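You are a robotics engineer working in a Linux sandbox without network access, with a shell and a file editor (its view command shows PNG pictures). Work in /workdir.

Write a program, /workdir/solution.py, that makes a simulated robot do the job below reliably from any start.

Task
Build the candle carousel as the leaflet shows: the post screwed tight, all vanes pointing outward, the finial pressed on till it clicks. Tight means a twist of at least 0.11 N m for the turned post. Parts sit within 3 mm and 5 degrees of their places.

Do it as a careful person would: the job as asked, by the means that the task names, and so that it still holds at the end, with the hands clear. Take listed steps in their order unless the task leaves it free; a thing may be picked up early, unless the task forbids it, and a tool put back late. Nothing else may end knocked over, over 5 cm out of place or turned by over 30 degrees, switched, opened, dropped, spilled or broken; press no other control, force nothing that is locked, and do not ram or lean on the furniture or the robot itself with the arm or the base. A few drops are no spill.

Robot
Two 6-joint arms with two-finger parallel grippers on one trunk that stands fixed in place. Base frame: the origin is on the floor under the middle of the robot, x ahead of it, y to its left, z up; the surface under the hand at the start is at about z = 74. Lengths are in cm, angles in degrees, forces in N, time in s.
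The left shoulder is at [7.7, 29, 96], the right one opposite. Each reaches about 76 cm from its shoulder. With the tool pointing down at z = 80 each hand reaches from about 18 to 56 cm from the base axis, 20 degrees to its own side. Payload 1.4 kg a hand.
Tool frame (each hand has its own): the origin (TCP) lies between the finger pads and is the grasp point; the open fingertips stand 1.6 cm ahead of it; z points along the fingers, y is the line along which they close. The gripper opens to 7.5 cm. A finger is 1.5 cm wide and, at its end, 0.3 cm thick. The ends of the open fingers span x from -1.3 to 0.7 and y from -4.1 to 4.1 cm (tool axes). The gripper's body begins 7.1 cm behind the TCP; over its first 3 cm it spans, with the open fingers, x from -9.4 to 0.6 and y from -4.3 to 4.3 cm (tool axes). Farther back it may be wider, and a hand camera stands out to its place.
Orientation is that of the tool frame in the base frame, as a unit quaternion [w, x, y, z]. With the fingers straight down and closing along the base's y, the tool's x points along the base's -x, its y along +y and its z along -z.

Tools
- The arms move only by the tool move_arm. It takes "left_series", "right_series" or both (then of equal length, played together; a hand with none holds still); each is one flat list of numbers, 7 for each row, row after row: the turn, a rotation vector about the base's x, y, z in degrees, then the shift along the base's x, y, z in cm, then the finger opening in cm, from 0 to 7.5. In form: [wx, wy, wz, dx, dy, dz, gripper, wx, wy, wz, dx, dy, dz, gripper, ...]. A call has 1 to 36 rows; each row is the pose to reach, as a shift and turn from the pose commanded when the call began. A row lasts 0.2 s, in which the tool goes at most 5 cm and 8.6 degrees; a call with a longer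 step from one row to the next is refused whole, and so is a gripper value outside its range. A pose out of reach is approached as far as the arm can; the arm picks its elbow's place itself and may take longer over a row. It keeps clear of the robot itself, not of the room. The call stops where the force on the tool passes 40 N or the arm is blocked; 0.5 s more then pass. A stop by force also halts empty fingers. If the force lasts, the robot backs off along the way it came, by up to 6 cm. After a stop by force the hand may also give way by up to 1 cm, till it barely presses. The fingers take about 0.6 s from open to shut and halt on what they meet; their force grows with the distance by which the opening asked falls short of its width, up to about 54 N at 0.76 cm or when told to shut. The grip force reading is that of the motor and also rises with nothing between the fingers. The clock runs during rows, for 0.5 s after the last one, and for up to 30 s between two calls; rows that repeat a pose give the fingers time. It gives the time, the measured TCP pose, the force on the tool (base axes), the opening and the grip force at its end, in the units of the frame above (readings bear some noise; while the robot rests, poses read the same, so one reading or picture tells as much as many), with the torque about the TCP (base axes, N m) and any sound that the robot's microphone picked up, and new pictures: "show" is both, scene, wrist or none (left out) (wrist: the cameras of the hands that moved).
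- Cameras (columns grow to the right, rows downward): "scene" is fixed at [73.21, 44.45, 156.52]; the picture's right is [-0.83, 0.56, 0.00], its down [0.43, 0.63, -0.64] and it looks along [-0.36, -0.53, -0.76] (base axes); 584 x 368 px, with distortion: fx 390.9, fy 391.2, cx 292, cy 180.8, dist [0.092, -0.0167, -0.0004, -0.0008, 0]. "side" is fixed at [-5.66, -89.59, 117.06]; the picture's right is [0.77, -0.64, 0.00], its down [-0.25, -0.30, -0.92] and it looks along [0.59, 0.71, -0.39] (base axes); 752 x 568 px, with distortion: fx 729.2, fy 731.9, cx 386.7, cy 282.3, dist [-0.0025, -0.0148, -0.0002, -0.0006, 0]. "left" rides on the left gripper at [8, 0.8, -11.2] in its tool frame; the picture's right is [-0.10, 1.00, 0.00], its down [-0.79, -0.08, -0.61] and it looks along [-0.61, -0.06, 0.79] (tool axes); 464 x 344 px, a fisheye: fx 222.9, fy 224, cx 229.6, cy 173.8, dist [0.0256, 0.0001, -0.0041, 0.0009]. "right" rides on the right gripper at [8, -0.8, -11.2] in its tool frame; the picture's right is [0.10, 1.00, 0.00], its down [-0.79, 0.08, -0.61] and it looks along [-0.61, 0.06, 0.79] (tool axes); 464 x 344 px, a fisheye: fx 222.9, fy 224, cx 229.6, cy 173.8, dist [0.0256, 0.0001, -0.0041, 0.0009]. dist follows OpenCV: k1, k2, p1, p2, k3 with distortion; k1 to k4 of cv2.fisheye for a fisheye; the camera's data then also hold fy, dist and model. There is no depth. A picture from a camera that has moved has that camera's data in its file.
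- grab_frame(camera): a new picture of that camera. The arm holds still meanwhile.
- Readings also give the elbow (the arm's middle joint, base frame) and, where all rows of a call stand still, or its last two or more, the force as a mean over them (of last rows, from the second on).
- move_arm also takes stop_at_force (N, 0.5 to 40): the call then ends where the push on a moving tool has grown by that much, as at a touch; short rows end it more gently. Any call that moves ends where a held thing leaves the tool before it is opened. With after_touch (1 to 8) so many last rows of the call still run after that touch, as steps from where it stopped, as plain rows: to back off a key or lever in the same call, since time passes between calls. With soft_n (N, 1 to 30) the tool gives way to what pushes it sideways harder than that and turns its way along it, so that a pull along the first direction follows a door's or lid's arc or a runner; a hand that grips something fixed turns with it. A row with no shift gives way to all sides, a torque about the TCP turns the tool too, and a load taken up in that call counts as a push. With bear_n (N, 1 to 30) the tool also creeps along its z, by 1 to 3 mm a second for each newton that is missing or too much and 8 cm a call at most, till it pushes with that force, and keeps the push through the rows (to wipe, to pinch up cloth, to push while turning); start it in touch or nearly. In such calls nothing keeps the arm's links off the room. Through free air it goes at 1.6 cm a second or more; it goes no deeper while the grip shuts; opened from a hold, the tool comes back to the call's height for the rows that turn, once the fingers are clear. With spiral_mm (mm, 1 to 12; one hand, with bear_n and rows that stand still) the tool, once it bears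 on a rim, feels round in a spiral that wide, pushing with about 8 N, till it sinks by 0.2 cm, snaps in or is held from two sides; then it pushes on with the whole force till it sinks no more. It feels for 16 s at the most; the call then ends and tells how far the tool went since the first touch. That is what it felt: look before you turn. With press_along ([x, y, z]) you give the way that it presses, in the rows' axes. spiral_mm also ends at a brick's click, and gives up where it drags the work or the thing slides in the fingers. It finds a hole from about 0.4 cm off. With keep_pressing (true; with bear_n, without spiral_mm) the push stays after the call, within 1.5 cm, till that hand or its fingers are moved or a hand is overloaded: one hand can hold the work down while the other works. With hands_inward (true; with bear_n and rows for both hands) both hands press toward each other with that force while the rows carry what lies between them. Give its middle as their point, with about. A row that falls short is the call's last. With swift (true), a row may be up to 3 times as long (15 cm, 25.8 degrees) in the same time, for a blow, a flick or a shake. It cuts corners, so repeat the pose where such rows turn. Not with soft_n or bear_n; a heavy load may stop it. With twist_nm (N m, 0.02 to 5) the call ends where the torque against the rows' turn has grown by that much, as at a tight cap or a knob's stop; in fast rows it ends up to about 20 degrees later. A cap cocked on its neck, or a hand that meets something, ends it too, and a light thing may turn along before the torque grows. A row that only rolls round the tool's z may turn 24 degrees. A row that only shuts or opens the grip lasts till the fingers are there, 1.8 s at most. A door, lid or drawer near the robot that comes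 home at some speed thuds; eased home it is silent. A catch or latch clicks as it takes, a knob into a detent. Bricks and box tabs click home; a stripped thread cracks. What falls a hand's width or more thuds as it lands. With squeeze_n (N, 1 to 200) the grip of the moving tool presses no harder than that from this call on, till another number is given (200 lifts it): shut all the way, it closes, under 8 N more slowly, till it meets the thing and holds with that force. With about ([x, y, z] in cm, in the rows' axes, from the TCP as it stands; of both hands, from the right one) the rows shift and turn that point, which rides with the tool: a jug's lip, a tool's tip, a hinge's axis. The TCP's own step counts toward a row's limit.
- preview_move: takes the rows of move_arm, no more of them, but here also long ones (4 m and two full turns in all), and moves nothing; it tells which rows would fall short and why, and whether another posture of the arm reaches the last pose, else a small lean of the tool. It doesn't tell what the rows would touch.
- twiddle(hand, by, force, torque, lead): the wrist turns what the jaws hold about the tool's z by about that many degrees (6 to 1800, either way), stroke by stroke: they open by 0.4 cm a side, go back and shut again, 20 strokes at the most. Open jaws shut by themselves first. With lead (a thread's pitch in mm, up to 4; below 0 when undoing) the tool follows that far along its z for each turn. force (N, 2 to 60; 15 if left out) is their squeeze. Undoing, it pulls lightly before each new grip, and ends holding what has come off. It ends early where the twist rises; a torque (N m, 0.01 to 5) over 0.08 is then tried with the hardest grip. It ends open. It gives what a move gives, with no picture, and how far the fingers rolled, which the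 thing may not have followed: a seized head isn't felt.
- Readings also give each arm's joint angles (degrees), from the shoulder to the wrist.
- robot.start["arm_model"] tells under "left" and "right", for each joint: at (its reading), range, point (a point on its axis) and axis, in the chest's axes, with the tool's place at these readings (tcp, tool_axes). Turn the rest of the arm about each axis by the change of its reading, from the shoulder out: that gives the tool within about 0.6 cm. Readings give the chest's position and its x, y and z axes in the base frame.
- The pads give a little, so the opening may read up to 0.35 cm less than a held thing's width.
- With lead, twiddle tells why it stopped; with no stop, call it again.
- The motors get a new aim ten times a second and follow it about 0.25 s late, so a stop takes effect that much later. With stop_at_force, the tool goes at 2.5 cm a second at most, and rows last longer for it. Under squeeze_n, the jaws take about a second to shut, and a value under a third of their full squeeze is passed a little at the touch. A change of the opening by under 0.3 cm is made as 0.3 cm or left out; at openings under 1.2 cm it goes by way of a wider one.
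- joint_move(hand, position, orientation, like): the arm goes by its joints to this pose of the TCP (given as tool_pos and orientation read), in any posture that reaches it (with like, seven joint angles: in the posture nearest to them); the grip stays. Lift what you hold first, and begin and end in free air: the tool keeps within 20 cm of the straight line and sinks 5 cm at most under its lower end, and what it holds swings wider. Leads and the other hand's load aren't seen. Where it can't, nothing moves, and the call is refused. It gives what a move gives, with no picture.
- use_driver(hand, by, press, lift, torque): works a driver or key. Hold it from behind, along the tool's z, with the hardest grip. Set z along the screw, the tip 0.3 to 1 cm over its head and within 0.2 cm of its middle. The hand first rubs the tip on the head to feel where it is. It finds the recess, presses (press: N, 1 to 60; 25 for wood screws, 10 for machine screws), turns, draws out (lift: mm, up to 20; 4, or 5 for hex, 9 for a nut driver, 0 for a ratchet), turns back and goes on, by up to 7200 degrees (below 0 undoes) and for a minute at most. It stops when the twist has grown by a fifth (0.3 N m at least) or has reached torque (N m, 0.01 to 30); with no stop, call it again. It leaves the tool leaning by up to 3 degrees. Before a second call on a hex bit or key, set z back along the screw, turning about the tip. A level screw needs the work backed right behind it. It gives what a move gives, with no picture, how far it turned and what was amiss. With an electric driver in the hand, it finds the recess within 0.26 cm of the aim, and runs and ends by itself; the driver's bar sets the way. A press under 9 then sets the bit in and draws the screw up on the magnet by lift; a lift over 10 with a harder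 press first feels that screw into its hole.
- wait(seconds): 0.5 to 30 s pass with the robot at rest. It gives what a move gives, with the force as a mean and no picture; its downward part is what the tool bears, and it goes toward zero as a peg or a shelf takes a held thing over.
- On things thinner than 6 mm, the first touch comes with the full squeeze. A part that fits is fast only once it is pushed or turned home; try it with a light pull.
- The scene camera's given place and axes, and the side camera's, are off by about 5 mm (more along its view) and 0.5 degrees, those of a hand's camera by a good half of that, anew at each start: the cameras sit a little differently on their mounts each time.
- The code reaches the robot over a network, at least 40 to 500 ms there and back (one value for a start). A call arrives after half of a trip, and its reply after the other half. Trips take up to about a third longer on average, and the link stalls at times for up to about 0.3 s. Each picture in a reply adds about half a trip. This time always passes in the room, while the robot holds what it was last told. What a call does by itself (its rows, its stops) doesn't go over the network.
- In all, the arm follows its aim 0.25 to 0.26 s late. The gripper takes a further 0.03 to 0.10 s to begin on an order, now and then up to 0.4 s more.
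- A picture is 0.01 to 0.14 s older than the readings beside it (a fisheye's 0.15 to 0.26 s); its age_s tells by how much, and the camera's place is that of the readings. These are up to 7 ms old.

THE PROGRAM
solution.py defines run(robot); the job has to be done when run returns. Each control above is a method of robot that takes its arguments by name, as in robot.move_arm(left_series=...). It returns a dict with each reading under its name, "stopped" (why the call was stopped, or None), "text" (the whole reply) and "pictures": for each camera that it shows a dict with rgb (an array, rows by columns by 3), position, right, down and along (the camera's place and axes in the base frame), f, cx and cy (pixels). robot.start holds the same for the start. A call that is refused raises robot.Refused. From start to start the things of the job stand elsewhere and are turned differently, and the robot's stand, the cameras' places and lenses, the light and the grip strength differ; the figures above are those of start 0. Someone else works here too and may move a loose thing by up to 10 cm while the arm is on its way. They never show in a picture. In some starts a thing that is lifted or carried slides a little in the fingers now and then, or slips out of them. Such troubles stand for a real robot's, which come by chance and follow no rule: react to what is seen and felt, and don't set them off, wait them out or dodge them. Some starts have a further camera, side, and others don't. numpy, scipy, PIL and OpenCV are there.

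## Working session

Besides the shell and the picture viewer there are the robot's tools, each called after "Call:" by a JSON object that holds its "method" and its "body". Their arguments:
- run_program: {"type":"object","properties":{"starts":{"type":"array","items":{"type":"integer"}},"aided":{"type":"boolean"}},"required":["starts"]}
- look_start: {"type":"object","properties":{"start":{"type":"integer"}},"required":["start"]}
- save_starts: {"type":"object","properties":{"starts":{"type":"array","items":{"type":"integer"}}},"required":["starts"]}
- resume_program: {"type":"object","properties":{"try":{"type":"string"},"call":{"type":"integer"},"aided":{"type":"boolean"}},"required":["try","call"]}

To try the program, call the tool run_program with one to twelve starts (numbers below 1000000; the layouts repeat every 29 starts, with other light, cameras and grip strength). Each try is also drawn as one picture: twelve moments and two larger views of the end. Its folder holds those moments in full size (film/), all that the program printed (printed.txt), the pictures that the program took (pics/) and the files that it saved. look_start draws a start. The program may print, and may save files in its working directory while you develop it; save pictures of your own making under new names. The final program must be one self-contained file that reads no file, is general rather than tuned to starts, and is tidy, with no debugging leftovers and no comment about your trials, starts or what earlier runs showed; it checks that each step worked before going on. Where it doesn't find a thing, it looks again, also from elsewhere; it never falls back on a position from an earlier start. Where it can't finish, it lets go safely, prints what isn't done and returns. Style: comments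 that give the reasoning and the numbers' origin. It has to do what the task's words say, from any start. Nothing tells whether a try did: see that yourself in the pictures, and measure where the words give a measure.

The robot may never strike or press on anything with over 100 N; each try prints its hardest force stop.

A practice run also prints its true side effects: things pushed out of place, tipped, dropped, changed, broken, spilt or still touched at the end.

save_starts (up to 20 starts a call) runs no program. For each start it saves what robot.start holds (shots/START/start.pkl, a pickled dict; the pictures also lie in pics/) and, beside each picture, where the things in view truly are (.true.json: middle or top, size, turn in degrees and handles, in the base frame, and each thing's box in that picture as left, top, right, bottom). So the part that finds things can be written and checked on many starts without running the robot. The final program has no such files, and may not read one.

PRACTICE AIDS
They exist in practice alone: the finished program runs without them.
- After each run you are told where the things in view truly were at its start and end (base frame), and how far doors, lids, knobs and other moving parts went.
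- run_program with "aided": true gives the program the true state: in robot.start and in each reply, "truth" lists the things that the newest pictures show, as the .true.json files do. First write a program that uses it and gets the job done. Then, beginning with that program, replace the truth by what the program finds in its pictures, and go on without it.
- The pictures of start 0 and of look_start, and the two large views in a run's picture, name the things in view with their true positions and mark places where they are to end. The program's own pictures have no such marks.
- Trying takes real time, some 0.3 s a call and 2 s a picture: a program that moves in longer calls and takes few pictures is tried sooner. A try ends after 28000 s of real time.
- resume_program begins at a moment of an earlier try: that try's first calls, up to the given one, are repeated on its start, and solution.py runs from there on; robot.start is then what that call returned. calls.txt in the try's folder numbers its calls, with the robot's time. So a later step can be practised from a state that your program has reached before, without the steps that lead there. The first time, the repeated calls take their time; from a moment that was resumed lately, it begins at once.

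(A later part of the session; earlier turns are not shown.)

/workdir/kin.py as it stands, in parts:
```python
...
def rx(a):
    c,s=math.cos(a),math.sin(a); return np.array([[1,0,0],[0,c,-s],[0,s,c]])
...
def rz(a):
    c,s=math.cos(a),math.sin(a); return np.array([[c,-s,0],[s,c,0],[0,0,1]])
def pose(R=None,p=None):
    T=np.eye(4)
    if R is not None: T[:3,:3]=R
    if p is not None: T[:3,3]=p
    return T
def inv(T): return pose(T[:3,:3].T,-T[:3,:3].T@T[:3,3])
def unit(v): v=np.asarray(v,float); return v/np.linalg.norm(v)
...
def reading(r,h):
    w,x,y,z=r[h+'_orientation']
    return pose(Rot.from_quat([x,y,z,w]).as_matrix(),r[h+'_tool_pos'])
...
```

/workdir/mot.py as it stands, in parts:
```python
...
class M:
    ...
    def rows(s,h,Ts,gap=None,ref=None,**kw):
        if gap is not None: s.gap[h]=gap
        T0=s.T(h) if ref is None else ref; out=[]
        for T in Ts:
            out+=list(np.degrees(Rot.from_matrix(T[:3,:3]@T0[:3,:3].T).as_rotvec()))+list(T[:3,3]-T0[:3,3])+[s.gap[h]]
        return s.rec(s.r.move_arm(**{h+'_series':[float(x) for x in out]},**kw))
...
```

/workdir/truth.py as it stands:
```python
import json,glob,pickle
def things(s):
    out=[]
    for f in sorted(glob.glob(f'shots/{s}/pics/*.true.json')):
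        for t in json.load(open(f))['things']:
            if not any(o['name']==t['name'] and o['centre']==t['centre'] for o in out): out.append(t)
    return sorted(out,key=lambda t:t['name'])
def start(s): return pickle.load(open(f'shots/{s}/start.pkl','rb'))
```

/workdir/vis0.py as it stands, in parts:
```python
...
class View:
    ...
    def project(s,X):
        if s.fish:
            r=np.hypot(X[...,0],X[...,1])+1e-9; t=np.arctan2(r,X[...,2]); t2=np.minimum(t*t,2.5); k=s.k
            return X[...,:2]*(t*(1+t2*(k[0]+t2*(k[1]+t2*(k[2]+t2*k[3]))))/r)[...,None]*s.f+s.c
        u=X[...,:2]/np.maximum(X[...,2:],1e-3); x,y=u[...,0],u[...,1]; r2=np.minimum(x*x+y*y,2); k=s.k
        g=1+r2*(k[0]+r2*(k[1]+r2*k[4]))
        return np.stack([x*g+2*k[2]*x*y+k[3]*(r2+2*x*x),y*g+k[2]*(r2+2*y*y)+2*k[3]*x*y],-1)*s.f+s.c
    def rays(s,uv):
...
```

View /workdir/v/a.png

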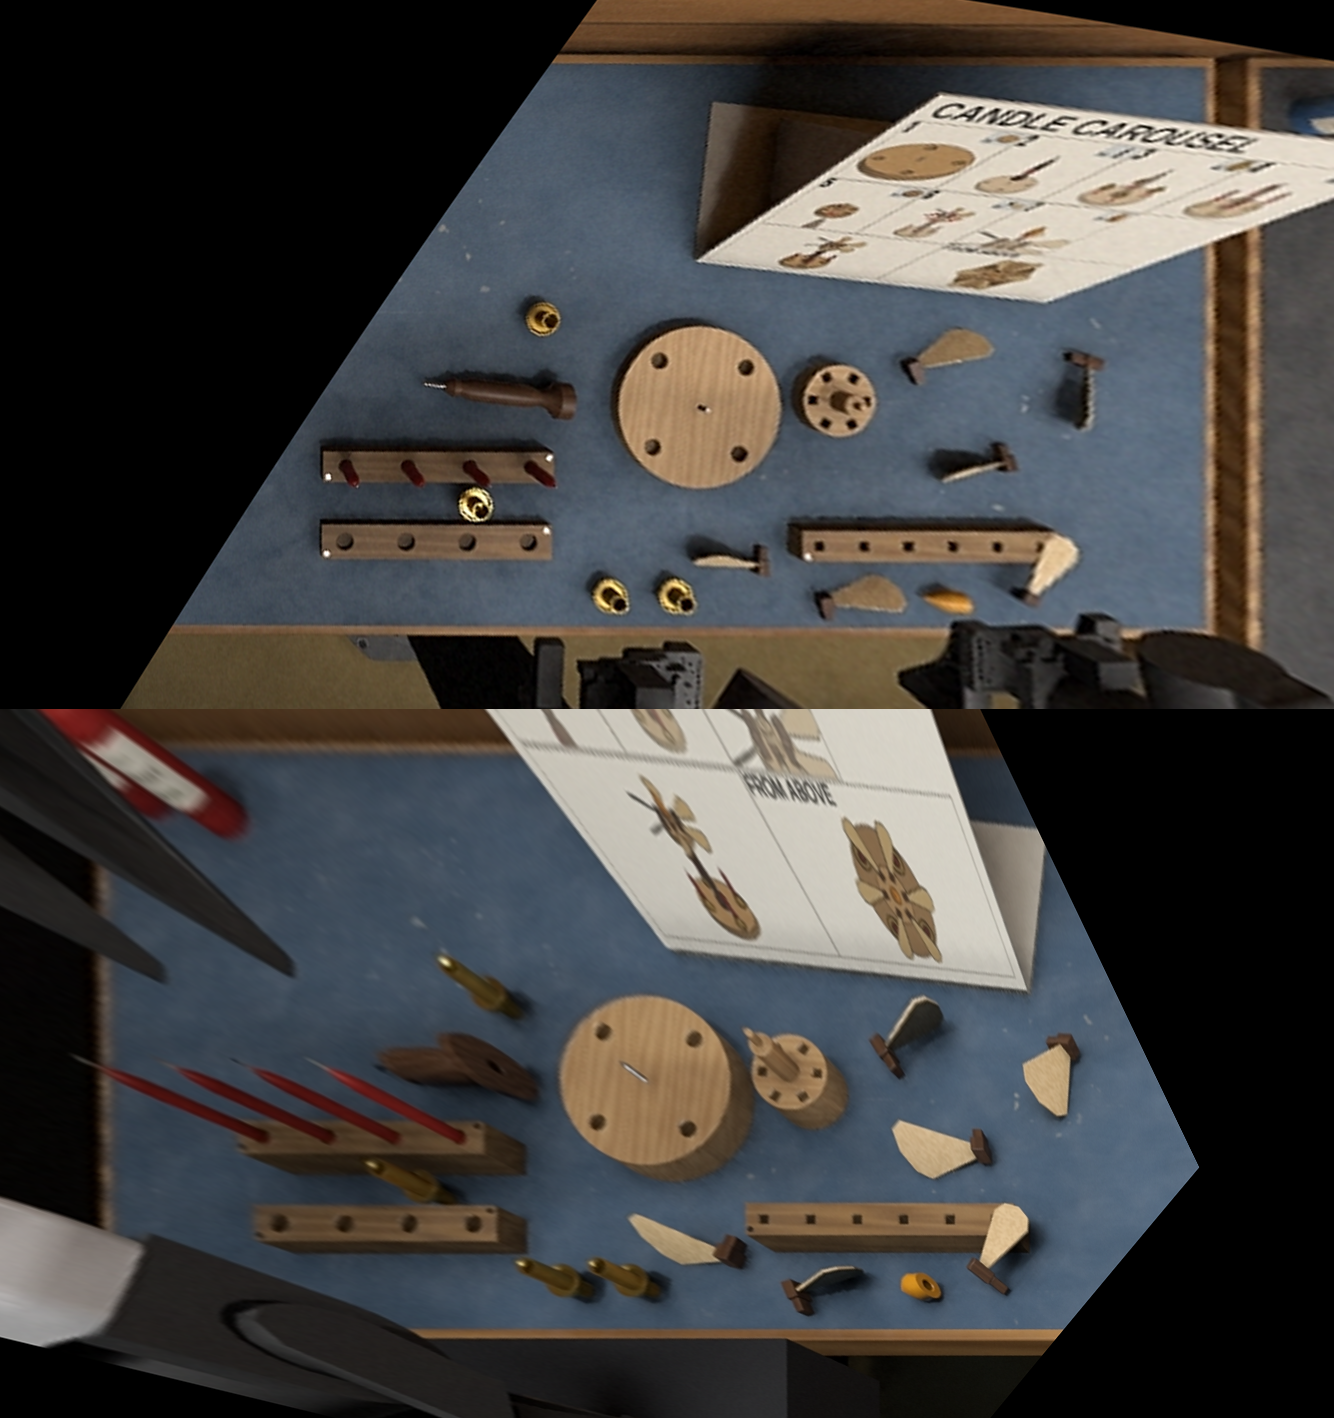

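```bash
cd /workdir; cat > shp.py <<'E'
from vis0 import *
MAT,WOOD,BLADE,DARK,BRASS,RED,AMBER,BLACK,STEEL=range(9)
class Shape:
    """edge samples (point, tangent, two face normals, material, kind) and convex solids"""
    def __init__(s): s.rows=[]; s.planes=[]; s.hulls=[]
    def edge(s,P,t,n1,n2,mat,kind):
        P=np.atleast_2d(P); o=np.ones((len(P),1))
        s.rows.append(np.hstack([P,o*t,o*n1,o*n2,o*mat,o*kind]))
    def solid(s,N,d,V):
        A=np.zeros((18,4)); A[:,3]=1; A[:len(N),:3]=N; A[:len(N),3]=d; s.planes.append(A); s.hulls.append(np.asarray(V))
    def ring(s,c,r,n1,n2,mat,kind,n):
        a=(np.arange(n)+.5)*2*np.pi/n; e=np.c_[np.cos(a),np.sin(a),0*a]; z=np.array([0,0,1.])
        s.edge(c+r*e,np.cross(z,e),n1[0]*e+n1[1]*z,n2[0]*e+n2[1]*z,mat,kind)
    def lathe(s,prof,mat,step=0.3,ref=None):
        prof=np.array(prof,float); ref=prof if ref is None else np.array(ref,float)
        d=np.diff(prof,axis=0); nn=np.c_[d[:,1],-d[:,0]]/np.hypot(*d.T)[:,None]
        dr=np.diff(ref,axis=0); nr=np.c_[dr[:,1],-dr[:,0]]/np.hypot(*dr.T)[:,None]
        for i in range(1,len(prof)-1):
            s.ring([0,0,prof[i,1]],prof[i,0],nn[i-1],nn[i],mat,int(nr[i-1]@nr[i]<0.7),max(8,int(ref[i,0]*6.3/step)))
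        a=np.arange(32)*np.pi/16; z=np.array([0,0,1.]); rad=lambda a:np.c_[np.cos(a),np.sin(a),0*a]
        for i in range(len(d)):
            if dr[i,1]<=0.01: continue
            k=max(1,int(np.hypot(*dr[i])/step))
            for u in (np.arange(k)+.5)/k:
                r,h=prof[i]+u*d[i]
                s.edge(r*rad(a)+h*z,unit(d[i])[0]*rad(a)+unit(d[i])[1]*z,nn[i,0]*rad(a-np.pi/32)+nn[i,1]*z,nn[i,0]*rad(a+np.pi/32)+nn[i,1]*z,mat,0)
            e=rad(a[::2]); N=nn[i,0]*e+nn[i,1]*z
            s.solid(np.vstack([N,z,-z]),np.r_[np.full(16,nn[i,0]*prof[i,0]*0.98+nn[i,1]*prof[i,1]),prof[i+1,1],-prof[i,1]],np.vstack([prof[j,0]*e+prof[j,1]*z for j in (i,i+1)]))
        return s
    def prism(s,poly,z0,z1,mat,T=np.eye(4),step=0.3,ref=None):
        poly=np.array(poly,float); ref=poly if ref is None else np.array(ref,float); R,p=T[:3,:3],T[:3,3]
        d=np.roll(poly,-1,0)-poly; nn=np.c_[d[:,1],-d[:,0],0*d[:,0]]/np.hypot(*d.T)[:,None]; z=np.array([0,0,1.])
        L=np.hypot(*(np.roll(ref,-1,0)-ref).T)
        for i in range(len(poly)):
            k=max(2,int(L[i]/step)); u=(np.arange(k)[:,None]+.5)/k
            for h,sg in((z0,-1),(z1,1)):
                s.edge(np.c_[poly[i]+u*d[i],np.full(k,h)]@R.T+p,R@unit(np.r_[d[i],0]),R@nn[i],R@z*sg,mat,int(z1-z0>0.5))
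            if z1-z0>0.5:
                u=(np.arange(4)+.5)/4
                s.edge(np.c_[np.tile(poly[i],(4,1)),z0+u*(z1-z0)]@R.T+p,R@z,R@nn[i-1],R@nn[i],mat,1)
        N=np.vstack([nn,z,-z])@R.T
        s.solid(N,np.r_[(nn[:,:2]*poly).sum(1),z1,-z0]+N@p,np.vstack([np.c_[poly,np.full(len(poly),h)] for h in(z0,z1)])@R.T+p)
        return s
    def box(s,a,b,z0,z1,mat,**k): return s.prism([(-a,-b),(a,-b),(a,b),(-a,b)],z0,z1,mat,**k)
    def round_hole(s,c,r,mat): s.ring(np.array(c),r,(0,1),(-1,0),mat,2,16); return s
    def square_hole(s,c,a,yaw,mat):
        for k in range(4):
            R=rz(yaw+k*np.pi/2)
            s.edge(np.array([[a,u*a,0] for u in(-.5,0,.5)])@R.T+c,R[:,1],[0,0,1],-R[:,0],mat,2)
        return s
    def done(s):
        A=np.vstack(s.rows); s.P,s.t,s.n1,s.n2=A[:,:3],A[:,3:6],A[:,6:9],A[:,9:12]; s.mat=A[:,12].astype(int); s.kind=A[:,13].astype(int)
        s.S=np.array(s.planes) if s.planes else np.zeros((0,18,4)); return s
def blocked(P,c,S,shrink=0.03):
    if len(S)==0 or len(P)==0: return np.zeros(len(P),bool)
    N=S[...,:3].reshape(-1,3); d=S[...,3].ravel()-shrink
    a=(P@N.T-d).reshape(len(P),len(S),-1); b=(N@c-d).reshape(1,len(S),-1)
    with np.errstate(divide='ignore',invalid='ignore'): t=a/(a-b)
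    tin=np.where(a>0,np.where(b>0,2,t),0).max(2); tout=np.where((a<=0)&(b>0),t,1).min(2)
    return (tin<tout).any(1)
def moved_planes(S,T):
    N=S[...,:3]@T[:3,:3].T
    return np.concatenate([N,(S[...,3]+N@T[:3,3])[...,None]],-1)
def contour(v,sh,T,others=None):
    "T: part in camera frame. returns indices, uv, outward normals, silhouette flag"
    c=inv(T)[:3,3]; e=c-sh.P; e/=np.linalg.norm(e,axis=1)[:,None]
    a=(e*sh.n1).sum(1); b=(e*sh.n2).sum(1)
    sil=a*b<0
    i=np.flatnonzero(sil|((sh.kind>0)&(a>0.1)&(b>0.1)))
    X=sh.P[i]@T[:3,:3].T+T[:3,3]; uv=v.project(X)
    k=(uv[:,0]>4)&(uv[:,0]<v.w-5)&(uv[:,1]>4)&(uv[:,1]<v.h-5)&(X[:,2]>0.36*np.linalg.norm(X,axis=1))&((sh.kind[i]<2)|(a[i]>0.3))
    i,X,uv=i[k],X[k],uv[k]
    k=~blocked(sh.P[i]+0.03*e[i],c,sh.S)
    if others is not None: k&=~blocked(X*0.997,np.zeros(3),others)
    i,X,uv=i[k],X[k],uv[k]
    d=v.project(X+0.02*sh.t[i]@T[:3,:3].T)-uv; n=np.c_[d[:,1],-d[:,0]]/(np.hypot(*d.T)[:,None]+1e-9)
    o=v.project(X+0.02*np.where(sh.kind[i,None]==2,sh.n2[i],sh.n1[i]+sh.n2[i])@T[:3,:3].T)-uv
    n*=np.where((n*o).sum(1)<0,-1,1)[:,None]
    return i,uv,n,sil[i]
def profiles(img,uv,n,k):
    s=np.arange(-k,k+1)
    g=(uv[:,None]+n[:,None]*s[None,:,None]).astype(np.float32)
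    return cv2.remap(img,g[...,0],g[...,1],cv2.INTER_LINEAR,borderMode=cv2.BORDER_REPLICATE)
def step6(T,x): return pose(Rot.from_rotvec(x[:3]).as_matrix(),x[3:])@T
def draw(im,uv,z=1,col=(255,255,0),r=1):
    for p in uv: cv2.circle(im,(int((p[0]+.5)*z*16-8),int((p[1]+.5)*z*16-8)),r*16,col,-1,cv2.LINE_AA,4)
E
cat > mdl.py <<'E'
from shp import *
P0=dict(bR=9.55,bH=1.8,bhr=7.3,bha=0.93,bsr=0.3,bsH=3.1,
 hR=4.25,hH=1.8,hbr=1.15,hbH=3.9,hpr=0.4,hpH=4.8,hhr=3.15,hha=0.48,
 vrL=15.0,vrW=1.8,vrH=2.0,vra=0.48,srL=13.8,srW=2.0,srH=1.4,sra=0.93,trL=13.8,trW=1.7,trH=2.0,
 tR=0.7,tH=5.3,tH2=6.1,tr2=0.2,
 sr0=0.88,sz0=0.95,srd=1.9,szd=1.3,src=0.92,sH=3.3,sri=0.72,
 va=0.6,vb=0.6,vH=1.6,vp=0.44,vD=1.3,vz=1.0,vang=0.6,vt=0.1,w0=0.45,x1=6.3,w1=2.1,x2=7.8,w2=1.4,x3=8.4,
 pr0=2.0,pz1=1.3,pr2=1.15,pz2=3.2,pr3=1.25,pz3=4.5,pr4=1.2,pz4=11.5,pr5=0.8,pz5=13,pr6=0.8,pz6=13.8,pr7=0.4,pz7=14.6,pr8=0.22,pz8=17,
 fr0=1.15,fr1=1.35,fz1=1.8,fr2=0.9,fz2=3.2,fz3=4.8,
 tx0=25.0,tx1=92.5,ty0=-75,ty1=57)
def build(name,p):
    q=P0; s=Shape()
    def L(f,mat,**k): s.lathe(f(p),mat,ref=f(q),**k)
    def rect(a,b): return [(-a,-b),(a,-b),(a,b),(-a,b)]
    if name=='base':
        L(lambda p:[(0,0),(p['bR'],0),(p['bR'],p['bH']),(0,p['bH'])],WOOD,step=0.6)
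        L(lambda p:[(p['bsr'],p['bH']),(p['bsr'],p['bsH']),(0,p['bsH'])],STEEL)
        for k in range(4): s.round_hole(rz(np.pi/4+k*np.pi/2)@[p['bhr'],0,p['bH']],p['bha'],WOOD)
    if name=='hub':
        L(lambda p:[(0,0),(p['hR'],0),(p['hR'],p['hH']),(p['hbr'],p['hH']),(p['hbr'],p['hbH']),(p['hpr'],p['hbH']),(p['hpr'],p['hpH']),(0,p['hpH'])],WOOD)
        for k in range(6): s.square_hole(rz(k*np.pi/3)@[p['hhr'],0,p['hH']],p['hha'],k*np.pi/3,WOOD)
    if name in('vr','sr','tr'):
        s.prism(rect(p[name+'W'],p[name+'L']),0,p[name+'H'],WOOD,step=0.7,ref=rect(q[name+'W'],q[name+'L']))
        if name=='vr':
            for k in range(6): s.square_hole(np.array([0,5.2*(k-2.5),p['vrH']]),p['vra'],0,WOOD)
        if name=='sr':
            for k in range(4): s.round_hole([0,7.2*(k-1.5),p['srH']],p['sra'],WOOD)
    if name=='taper': L(lambda p:[(0,0),(p['tR'],0),(p['tR'],p['tH']),(p['tr2'],p['tH2']),(0,p['tH2'])],RED)
    if name=='socket':
        L(lambda p:[(0,0),(p['sr0'],0),(p['sr0'],p['sz0']),(p['srd']-.3,p['sz0']),(p['srd'],p['szd']),(p['src'],p['szd']-.05),(p['src'],p['sH']),(0,p['sH'])],BRASS)
    if name=='vane':
        s.prism(rect(p['va'],p['vb']),0,p['vH'],DARK,ref=rect(q['va'],q['vb']))
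        s.prism(rect(p['vp'],p['vp']),-p['vD'],0,DARK,ref=rect(q['vp'],q['vp']))
        f=lambda p:[(p['va'],-p['w0']),(p['x1'],-p['w1']),(p['x2'],-p['w2']),(p['x3'],0),(p['x2'],p['w2']),(p['x1'],p['w1']),(p['va'],p['w0'])]
        s.prism(f(p),-p['vt'],p['vt'],BLADE,T=pose(rx(p['vang']),[0,0,p['vz']]),ref=f(q))
    if name=='post':
        L(lambda p:[(0,0),(p['pr0'],0),(p['pr0'],p['pz1'])]+[(p[f'pr{i}'],p[f'pz{i}']) for i in range(2,8)]+[(0,p['pz7'])],DARK)
        L(lambda p:[(p['pr8'],p['pz7']),(p['pr8'],p['pz8']),(0,p['pz8'])],STEEL)
    if name=='finial':
        L(lambda p:[(0,0),(p['fr0'],0),(p['fr1'],p['fz1']),(p['fr2'],p['fz2']),(0.05,p['fz3']),(0,p['fz3'])],AMBER)
    if name=='mat':
        u=(np.arange(60)[:,None]+.5)/60; c=[(p['tx0'],p['ty0']),(p['tx1'],p['ty0']),(p['tx1'],p['ty1']),(p['tx0'],p['ty1'])]
        for i in (0,2,3):
            a,b=np.r_[c[i],0],np.r_[c[(i+1)%4],0]; t=unit(b-a)
            s.edge(a+u*(b-a),t,[0,0,1],unit(np.cross(t,[0,0,1])*.01-[0,0,1]),MAT,0)
    return s.done()
E
cat > t1.py <<'E'
from mdl import *
from truth import *
import pickle
L=pickle.load(open('runs/005_start0/log.pkl','rb'))
V=[(list(r['pictures'])[0],View(list(r['pictures'].values())[0]),r) for t,r in L if t=='v']
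g=[]
for i in range(0,72,3): g.append(V[i][1].rgb)
cv2.imwrite('v/a.png',cv2.resize(np.vstack([np.hstack(g[j:j+6]) for j in range(0,24,6)])[...,::-1],None,fx=.6,fy=.6,interpolation=cv2.INTER_AREA))
E
python3 t1.py
```

```text
(no output)
```

View /workdir/v/a.png

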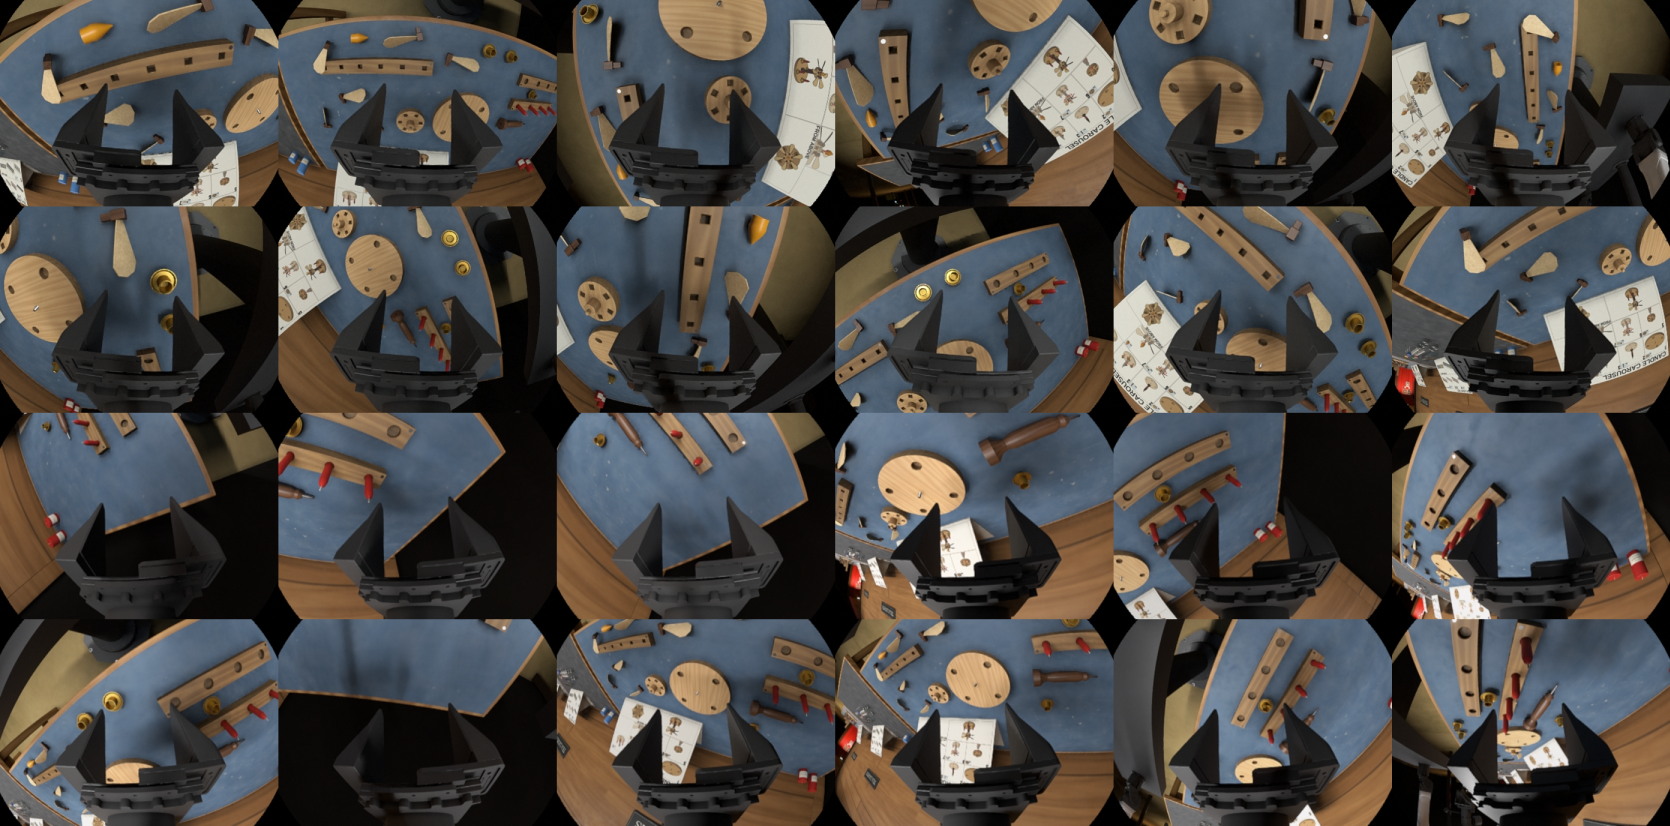

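```bash
cd /workdir; cat > ba.py <<'E'
from mdl import *
from truth import *
import pickle,sys
import scipy.sparse as sp, scipy.sparse.linalg as spl
np.set_printoptions(precision=2,suppress=True,linewidth=170)
def load(run):
    L=pickle.load(open(run+'/log.pkl','rb')); V=[]
    for t,r in L:
        if t=='v':
            h=list(r['pictures'])[0]; v=View(r['pictures'][h]); v.hand=h; v.r=r; v.T0=v.T.copy(); V.append(v)
    for h in SIDE:
        W=[v for v in V if v.hand==h]
        mx=np.percentile([v.img.max(2)-v.img.min(2) for v in W],90,axis=0)
        mask=cv2.dilate(cv2.morphologyEx((mx<16).astype(np.uint8),cv2.MORPH_OPEN,np.ones((3,3))),np.ones((11,11)))
        for v in W: v.mask=mask
    for v in V:
        b=cv2.GaussianBlur(v.img,(0,0),0.7); v.blue=(b[...,2]-b[...,0])/(b[...,2]+b[...,0]+15)
    return V
def samples(v,objs,sh):
    out=[]; Ci=inv(v.T)
    for j,(name,T) in enumerate(objs):
        near=[moved_planes(sh[n].S,Ci@U) for k,(n,U) in enumerate(objs) if k!=j and (name=='mat' or np.linalg.norm(U[:3,3]-T[:3,3])<22)]
        i,uv,n,sil=contour(v,sh[name],Ci@T,np.concatenate(near) if near else None)
        k=v.mask[uv[:,1].astype(int),uv[:,0].astype(int)]==0
        if k.sum()>3: out.append((j,i[k],uv[k],n[k],sil[k]))
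    return out
def measure(v,uv,n,k,sig):
    p=profiles(v.img,uv,n,k+2); g=np.linalg.norm(p[:,2:]-p[:,:-2],axis=2)
    s=np.arange(-k,k+1); c=g[:,1:-1]
    pk=(c>=g[:,:-2])&(c>=g[:,2:])
    sc=np.where(pk,np.minimum(c,60)*np.exp(-.5*(s/sig)**2),0); j=sc.argmax(1); r=np.arange(len(j))
    a,b,c=g[r,j],g[r,j+1],g[r,j+2]
    return s[j]+np.clip(.5*(a-c)/(a-2*b+c-1e-6),-.5,.5),np.where(sc.max(1)>0,np.clip((b-8)/25,0,1),0)
def jac(v,X,n):
    J=np.stack([((v.project(X+1e-3*e)-v.project(X-1e-3*e))*n).sum(1)/2e-3 for e in np.eye(3)],1)
    return J
def coarse(v,objs,sh):
    S=samples(v,objs,sh)
    if not S: return 0
    uv=np.vstack([a[2][a[4]&(sh[objs[a[0]][0]].kind[a[1]]<2)] for a in S]); n=np.vstack([a[3][a[4]&(sh[objs[a[0]][0]].kind[a[1]]<2)]*(-1 if objs[a[0]][0]=='mat' else 1) for a in S])
    m=cv2.GaussianBlur((v.blue>0.06).astype(np.float32),(0,0),1.5)
    a=v.rays(uv+3*n); b=v.rays(uv-3*n); best=(-1e9,)
    g=np.radians(np.arange(-7,7.1,.7))
    for w in np.radians(np.arange(-8,8.1,1.3)):
        Rs=Rot.from_rotvec([(x,y,w) for x in g for y in g]).as_matrix()
        f=lambda d:(lambda u:cv2.remap(m,u[...,0],u[...,1],cv2.INTER_NEAREST))(v.project(np.einsum('kij,nj->kni',Rs,d)).astype(np.float32))
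        sc=(f(a)-f(b)).mean(1)
        if sc.max()>best[0]: best=(sc.max(),Rs[sc.argmax()])
    v.T=v.T@pose(best[1].T); return best[0]
def solve(V,objs,p,free,sched,objfree,camfree=True,verbose=True):
    for k,sig in sched:
        sh={n:build(n,p) for n in {o[0] for o in objs}}
        dP={}
        for f in free:
            for n in sh:
                d=(build(n,{**p,f:p[f]+1e-3}).P-sh[n].P)/1e-3
                if np.abs(d).max()>1e-6: dP.setdefault(n,[]).append((free.index(f),d))
        N=6*len(V)+6*len(objs)+len(free); H=np.zeros((N,N)); g=np.zeros(N); E=[]
        for a,v in enumerate(V):
            Ci=inv(v.T); ev=[]
            for j,i,uv,n,sil in samples(v,objs,sh):
                name,T=objs[j]; A=Ci@T; Pl=sh[name].P[i]; X=Pl@A[:3,:3].T+A[:3,3]
                d,w=measure(v,uv,n,k,sig); w=w/(1+(d/(0.5*sig))**2)**2
                Jx=jac(v,X,n); Jl=Jx@A[:3,:3]
                J=np.hstack([-np.cross(X,Jx),-Jx,np.cross(Pl,Jl),Jl]+[(Jl*dd[i]).sum(1)[:,None] for _,dd in dP.get(name,[])])
                ix=np.r_[6*a+np.arange(6),6*len(V)+6*j+np.arange(6),[6*len(V)+6*len(objs)+f for f,_ in dP.get(name,[])]].astype(int)
                H[np.ix_(ix,ix)]+=J.T@(J*w[:,None]); g[ix]+=J.T@(w*d); ev.append(np.abs(d)[w>0])
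            ev=np.concatenate(ev) if ev else np.zeros(0); v.q=((ev<0.7).mean() if len(ev) else 0,len(ev)); E.append(ev)
        lam=np.r_[np.tile(np.array([300,300,300,1,1,1.])*(1 if camfree else 1e9),len(V)),np.concatenate([np.where(np.array(objfree(o[0]))>0,[100,100,100,10,10,10.],1e12) for o in objs]),np.full(len(free),20.)]
        x=np.linalg.solve(H+np.diag(lam),g)
        for a,v in enumerate(V): v.T=v.T@step6(np.eye(4),x[6*a:6*a+6]); v.H=H[6*a:6*a+6,6*a:6*a+6]
        for j,o in enumerate(objs): o[1]=o[1]@step6(np.eye(4),x[6*len(V)+6*j:][:6])
        for f,dx in zip(free,x[6*len(V)+6*len(objs):]): p[f]+=dx
        if verbose: print(k,sig,round(float(np.median(np.concatenate(E))),3),end=' | ',flush=True)
def show(V,objs,p,idx,fn='v/a.png',z=2,cols=2):
    sh={n:build(n,p) for n in {o[0] for o in objs}}; g=[]
    for a in idx:
        v=V[a]; im=cv2.resize(v.rgb,None,fx=z,fy=z,interpolation=cv2.INTER_CUBIC)
        for j,i,uv,n,sil in samples(v,objs,sh): draw(im,uv,z,(0,255,0))
        g.append(im)
    cv2.imwrite(fn,np.vstack([np.hstack(g[j:j+cols]) for j in range(0,len(g),cols)])[...,::-1])
def err(v):
    A=inv(reading(v.r,v.hand))@v.T0; Tt=v.T@inv(A); Tr=reading(v.r,v.hand)
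    return np.r_[Tt[:3,3]-Tr[:3,3],np.degrees(Rot.from_matrix(Tt[:3,:3]@Tr[:3,:3].T).as_rotvec())]
E
cat > t1.py <<'E'
from ba import *
V=load('runs/005_start0'); p=dict(P0)
at=lambda x,y,z=74,yaw=0:pose(rz(np.radians(yaw)),[x,y,z])
objs=[['mat',at(0,0)],['base',at(52.4,-12.8,yaw=-4)],['hub',at(53.3,-29.1,yaw=-92)],['vr',at(36.3,-39.5)],['sr',at(36.4,18)],['tr',at(45.4,18)]]
for t in things(0):
    if 'socket' in t['name']: objs.append(['socket',at(*t['centre'][:2])])
    if 'taper' in t['name']: objs.append(['taper',at(*t['centre'][:2],74.6)])
sh={n:build(n,p) for n in {o[0] for o in objs}}
print(np.array([coarse(v,objs,sh) for v in V]))
solve(V,objs,p,[],[(10,8)]*3+[(6,4)]*3+[(4,2.5)]*2,lambda n:[0]*6)
print(np.array([v.q[0] for v in V]))
W=[v for v in V if v.q[0]>0.4 and v.q[1]>150]
free=[k for k in p if k[:2] in('tx','ty','vr','tr') or k in('srL','srW','srH','sra','bH','bR','bhr','bha','hR','hH','hhr','hha')]
of=lambda n:[0,0,1,1,1,0] if n in('vr','sr','hub') else [0,0,1,0,0,0] if n=='base' else [0,0,0,1,1,0] if n=='socket' else [0]*6
solve(W,objs,p,free,[(6,4)]*3+[(4,2.5)]*3+[(3,1.5)]*2,of)
solve(V,objs,p,[],[(10,8)]*2+[(6,4)]*2+[(4,2.5)]*2+[(3,1.5)],lambda n:[0]*6)
print({k:round(float(p[k]),2) for k in free}); print(np.array([v.q[0] for v in V]))
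for o in objs[:6]: print(o[0],o[1][:3,3])
pickle.dump(([v.T for v in V],objs,p),open('ba0.pkl','wb'))
for v in V[::4]: print(v.hand,err(v),v.q)
show(V,objs,p,[0,12,45,54])
E
time python3 t1.py
```

```text
[0.65 0.58 0.66 0.64 0.52 0.75 0.67 0.63 0.46 0.69 0.5  0.65 0.55 0.65 0.54 0.65 0.44 0.58 0.49 0.61 0.56 0.52 0.64 0.65 0.64 0.64 0.74 0.52 0.69 0.61 0.62 0.7  0.56
 0.69 0.63 0.58 0.47 0.44 0.48 0.41 0.91 0.55 0.4  0.45 0.49 0.61 0.56 0.53 0.51 0.43 0.58 0.45 0.52 0.68 0.53 0.57 0.53 0.69 0.81 0.49 0.58 0.6  0.92 0.62 0.53 0.45
 0.58 0.68 0.51 0.46 0.58 0.56]
10 8 1.251 | 10 8 0.849 | 10 8 0.718 | 6 4 0.546 | 6 4 0.464 | 6 4 0.442 | 4 2.5 0.398 | 4 2.5 0.378 | [0.85 0.54 0.81 0.73 0.69 0.74 0.53 0.59 0.69 0.81 0.49 0.72 0.6  0.76 0.75 0.73 0.54 0.72 0.6  0.73 0.69 0.7  0.52 0.77 0.75 0.72 0.55 0.65 0.77 0.69 0.73 0.82 0.71
 0.82 0.66 0.75 0.59 0.63 0.66 0.45 1.   0.69 0.7  0.55 0.64 0.74 0.62 0.59 0.61 0.55 0.62 0.66 0.63 0.48 0.61 0.67 0.6  0.9  1.   0.6  0.75 0.58 1.   0.73 0.6  0.59
 0.65 0.91 0.58 0.64 0.65 0.68]
6 4 0.41 | 6 4 0.274 | 6 4 0.246 | 4 2.5 0.221 | 4 2.5 0.205 | 4 2.5 0.194 | 3 1.5 0.187 | 3 1.5 0.18 | 10 8 0.23 | 10 8 0.264 | 6 4 0.241 | 6 4 0.207 | 4 2.5 0.191 | 4 2.5 0.185 | 3 1.5 0.181 | {'bR': 9.52, 'bH': 1.69, 'bhr': 7.21, 'bha': 0.93, 'hR': 4.2, 'hH': 1.79, 'hhr': 3.1, 'hha': 0.53, 'vrL': 15.0, 'vrW': 1.78, 'vrH': 2.1, 'vra': 0.54, 'srL': 13.53, 'srW': 2.02, 'srH': 1.47, 'sra': 1.02, 'trL': 13.51, 'trW': 1.8, 'trH': 2.06, 'tr2': 0.57, 'tx0': 24.46, 'tx1': 92.5, 'ty0': -75.63, 'ty1': 53.86}
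[0.92 0.77 0.89 0.86 0.91 0.9  0.8  0.6  0.83 0.94 0.76 0.83 0.82 0.85 0.86 0.84 0.62 0.87 0.77 0.84 0.95 0.82 0.72 0.87 0.87 0.85 0.95 0.82 0.91 0.84 0.83 0.9  0.91
 0.93 0.79 0.84 0.87 0.88 0.77 0.89 1.   0.83 0.67 0.78 0.85 0.82 0.85 0.78 0.9  0.86 0.85 0.68 0.73 0.5  0.84 0.88 0.83 0.46 0.23 0.83 0.88 0.79 0.5  0.87 0.78 0.75
 0.83 0.43 0.77 0.72 0.82 0.83]
mat [-0. -0. 74.]
base [ 52.4 -12.8  74. ]
hub [ 53.24 -29.15  74.  ]
vr [ 36.33 -39.58  74.  ]
sr [36.39 18.   74.  ]
tr [45.4 18.  74. ]
right [-0.15 -0.57 -0.01 -0.13 -0.44  2.82] (np.float64(0.9182795698924732), 465)
right [-0.67 -0.47  0.02 -0.59  0.96  2.6 ] (np.float64(0.9102564102564102), 546)
right [ 0.61 -0.48 -0.21 -0.   -0.46  2.51] (np.float64(0.8289719626168224), 1070)
right [ 0.47  0.24 -0.03 -0.33 -0.54  3.05] (np.float64(0.8227091633466136), 502)
right [-0.   -0.59  0.69 -0.42 -1.2   2.49] (np.float64(0.6225895316804407), 726)
right [-0.65  0.09 -0.07 -0.05  0.26  3.13] (np.float64(0.9451219512195121), 164)
right [ 0.41  0.31 -0.03  0.37 -0.47  2.8 ] (np.float64(0.8698517298187809), 607)
right [-0.38 -0.22  0.18  0.98  0.97  2.72] (np.float64(0.9125475285171103), 263)
right [-0.38 -0.21 -0.11  0.13 -0.92  3.21] (np.float64(0.9134948096885813), 578)
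left [-0.22  0.2  -0.25 -0.53 -1.66 -1.67] (np.float64(0.8726708074534162), 322)
left [-0.42  0.32  0.81 -1.35 -2.67 -2.61] (np.float64(1.0), 36)
left [ 0.14  0.35 -0.02  0.01 -0.12 -1.42] (np.float64(0.8458942632170978), 889)
left [ 0.03 -0.05  0.08  0.12  0.56 -1.03] (np.float64(0.8977591036414566), 714)
left [ 0.19  0.2   0.05  0.32 -0.78 -1.58] (np.float64(0.7255772646536413), 1126)
left [ 0.28  0.36 -0.24 -0.61 -1.09 -1.55] (np.float64(0.8294372294372294), 1155)
left [-0.08  0.33 -0.51  1.54 -0.57 -1.8 ] (np.float64(0.8753246753246753), 1155)
left [ 0.18 -0.05 -0.25  0.19 -1.25 -1.57] (np.float64(0.7817351598173516), 1095)
left [ 0.3   0.09 -0.24  0.74 -0.32 -1.38] (np.float64(0.7720588235294118), 680)
real	0m39.175s
user	0m39.318s
sys	0m0.448s
```

View /workdir/v/a.png

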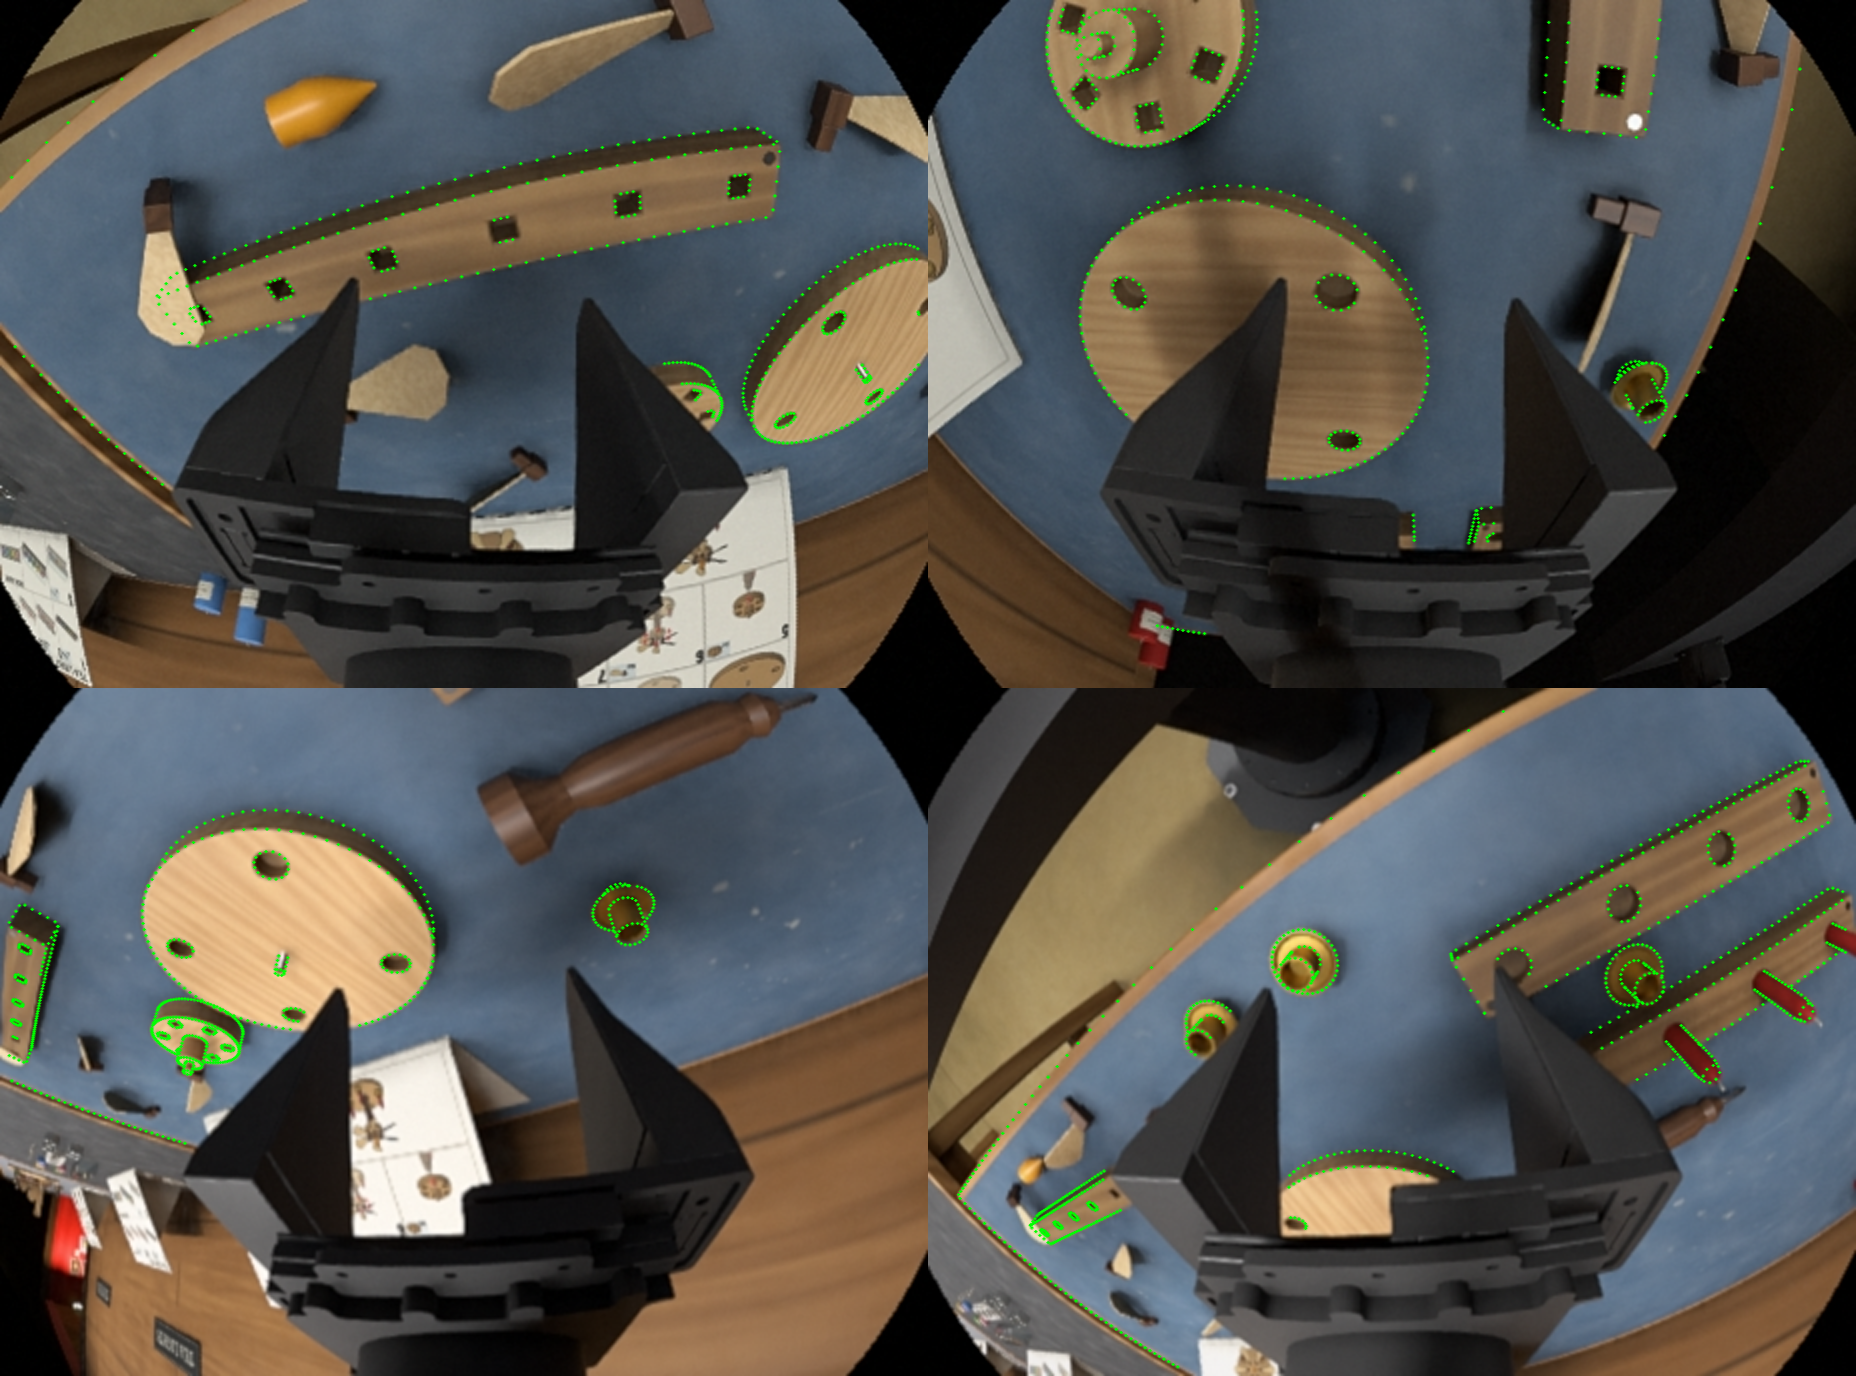

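```bash
cd /workdir
cat > t2.py <<'E'
from ba import *
V=load('runs/005_start0'); Ts,objs,p=pickle.load(open('ba0.pkl','rb'))
for v,T in zip(V,Ts): v.T=T
V=[v for i,v in enumerate(V) if i not in (40,53,57,58,62,67)]
p['tr2']=0.3; p['tx0']=25.4;p['ty0']=-74.6; p['ty1']=53.8
def lying(foot,tip):
    z=unit(np.subtract(tip,foot)); x=unit(np.cross([0,0,1],z)); return pose(np.array([x,np.cross(z,x),z]).T,foot)
new=[['post',lying([52.4,2.0,76],[54.3,19,74.3])],['finial',lying([28.4,-45,75.2],[29.3,-40,75.3])]]
def score(o,p):
    sh={o[0]:build(o[0],p)}; e=[]
    for v in V:
        for j,i,uv,n,sil in samples(v,[o],sh):
            if np.linalg.norm(v.T[:3,3]-o[1][:3,3])>35: continue
            d,w=measure(v,uv,n,5,3); e.append((np.abs(d)<1)*w)
    return np.concatenate(e).mean()
tv=[t for t in things(0) if t['name']=='wooden vane']
for t in tv[:3]:
  for ang in(0.6,-0.6):
    for sg in(1,-1):
        R=rz(np.radians(t['yaw']))@rx(sg*np.radians(t['tilt'])); o=['vane',pose(R,t['centre']-R@[3.9,0,0.4])]
        q={**p,'vang':ang}; W=[v for v in V if np.linalg.norm(v.T[:3,3]-o[1][:3,3])<30]
        solve(W,[o],q,[],[(8,6)]*3+[(5,3)]*3,lambda n:[1]*6,False,False)
        print(t['centre'],ang,sg,round(score(o,q),2),o[1][:3,3],Rot.from_matrix(o[1][:3,:3]).as_euler('ZYX',degrees=True))
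for o in new:
    W=[v for v in V if np.linalg.norm(v.T[:3,3]-o[1][:3,3])<35]
    solve(W,[o],p,[],[(12,10)]*4+[(8,6)]*3+[(5,3)]*3,lambda n:[1,1,0,1,1,1],False,False); print(o[0],score(o,p),o[1][:3,3],o[1][:3,2])
pickle.dump(new,open('ba1.pkl','wb'))
E
time python3 t2.py
```

```text
[34.6, -17.0, 75.3] 0.6 1 0.28 [ 33.68 -20.83  74.94] [83.38  3.69 62.92]
[34.6, -17.0, 75.3] 0.6 -1 0.73 [ 34.27 -20.78  74.67] [ 80.25  -8.33 -86.36]
[34.6, -17.0, 75.3] -0.6 1 0.24 [ 33.66 -20.74  75.25] [84.4  -2.02 86.81]
[34.6, -17.0, 75.3] -0.6 -1 0.35 [ 34.25 -20.85  74.77] [ 78.5   -2.82 -94.52]
[33.6, -53.1, 75.8] 0.6 1 0.22 [ 30.29 -51.04  75.16] [-31.87  -0.41  26.17]
[33.6, -53.1, 75.8] 0.6 -1 0.68 [ 30.25 -51.23  75.48] [-34.08   0.05 -29.91]
[33.6, -53.1, 75.8] -0.6 1 0.42 [ 30.55 -50.66  75.23] [-29.4   -3.12  38.52]
[33.6, -53.1, 75.8] -0.6 -1 0.36 [ 30.26 -51.19  75.5 ] [-33.77   0.13 -28.23]
[45.7, -45.8, 75.3] 0.6 1 0.16 [ 46.14 -49.77  75.01] [101.55   4.91  78.11]
[45.7, -45.8, 75.3] 0.6 -1 0.6 [ 46.67 -49.55  74.69] [ 99.82  -7.89 -86.43]
[45.7, -45.8, 75.3] -0.6 1 0.18 [ 46.08 -49.67  75.09] [103.27  -5.21  86.36]
[45.7, -45.8, 75.3] -0.6 -1 0.19 [ 46.75 -49.58  75.27] [100.22  -1.77 -76.13]
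post 0.6815591 [53.05  2.86 76.22] [ 0.11  0.99 -0.09]
finial 0.30935258 [ 28.95 -44.87  76.2 ] [ 0.15  0.94 -0.29]
real	0m3.162s
user	0m2.914s
sys	0m0.347s
```

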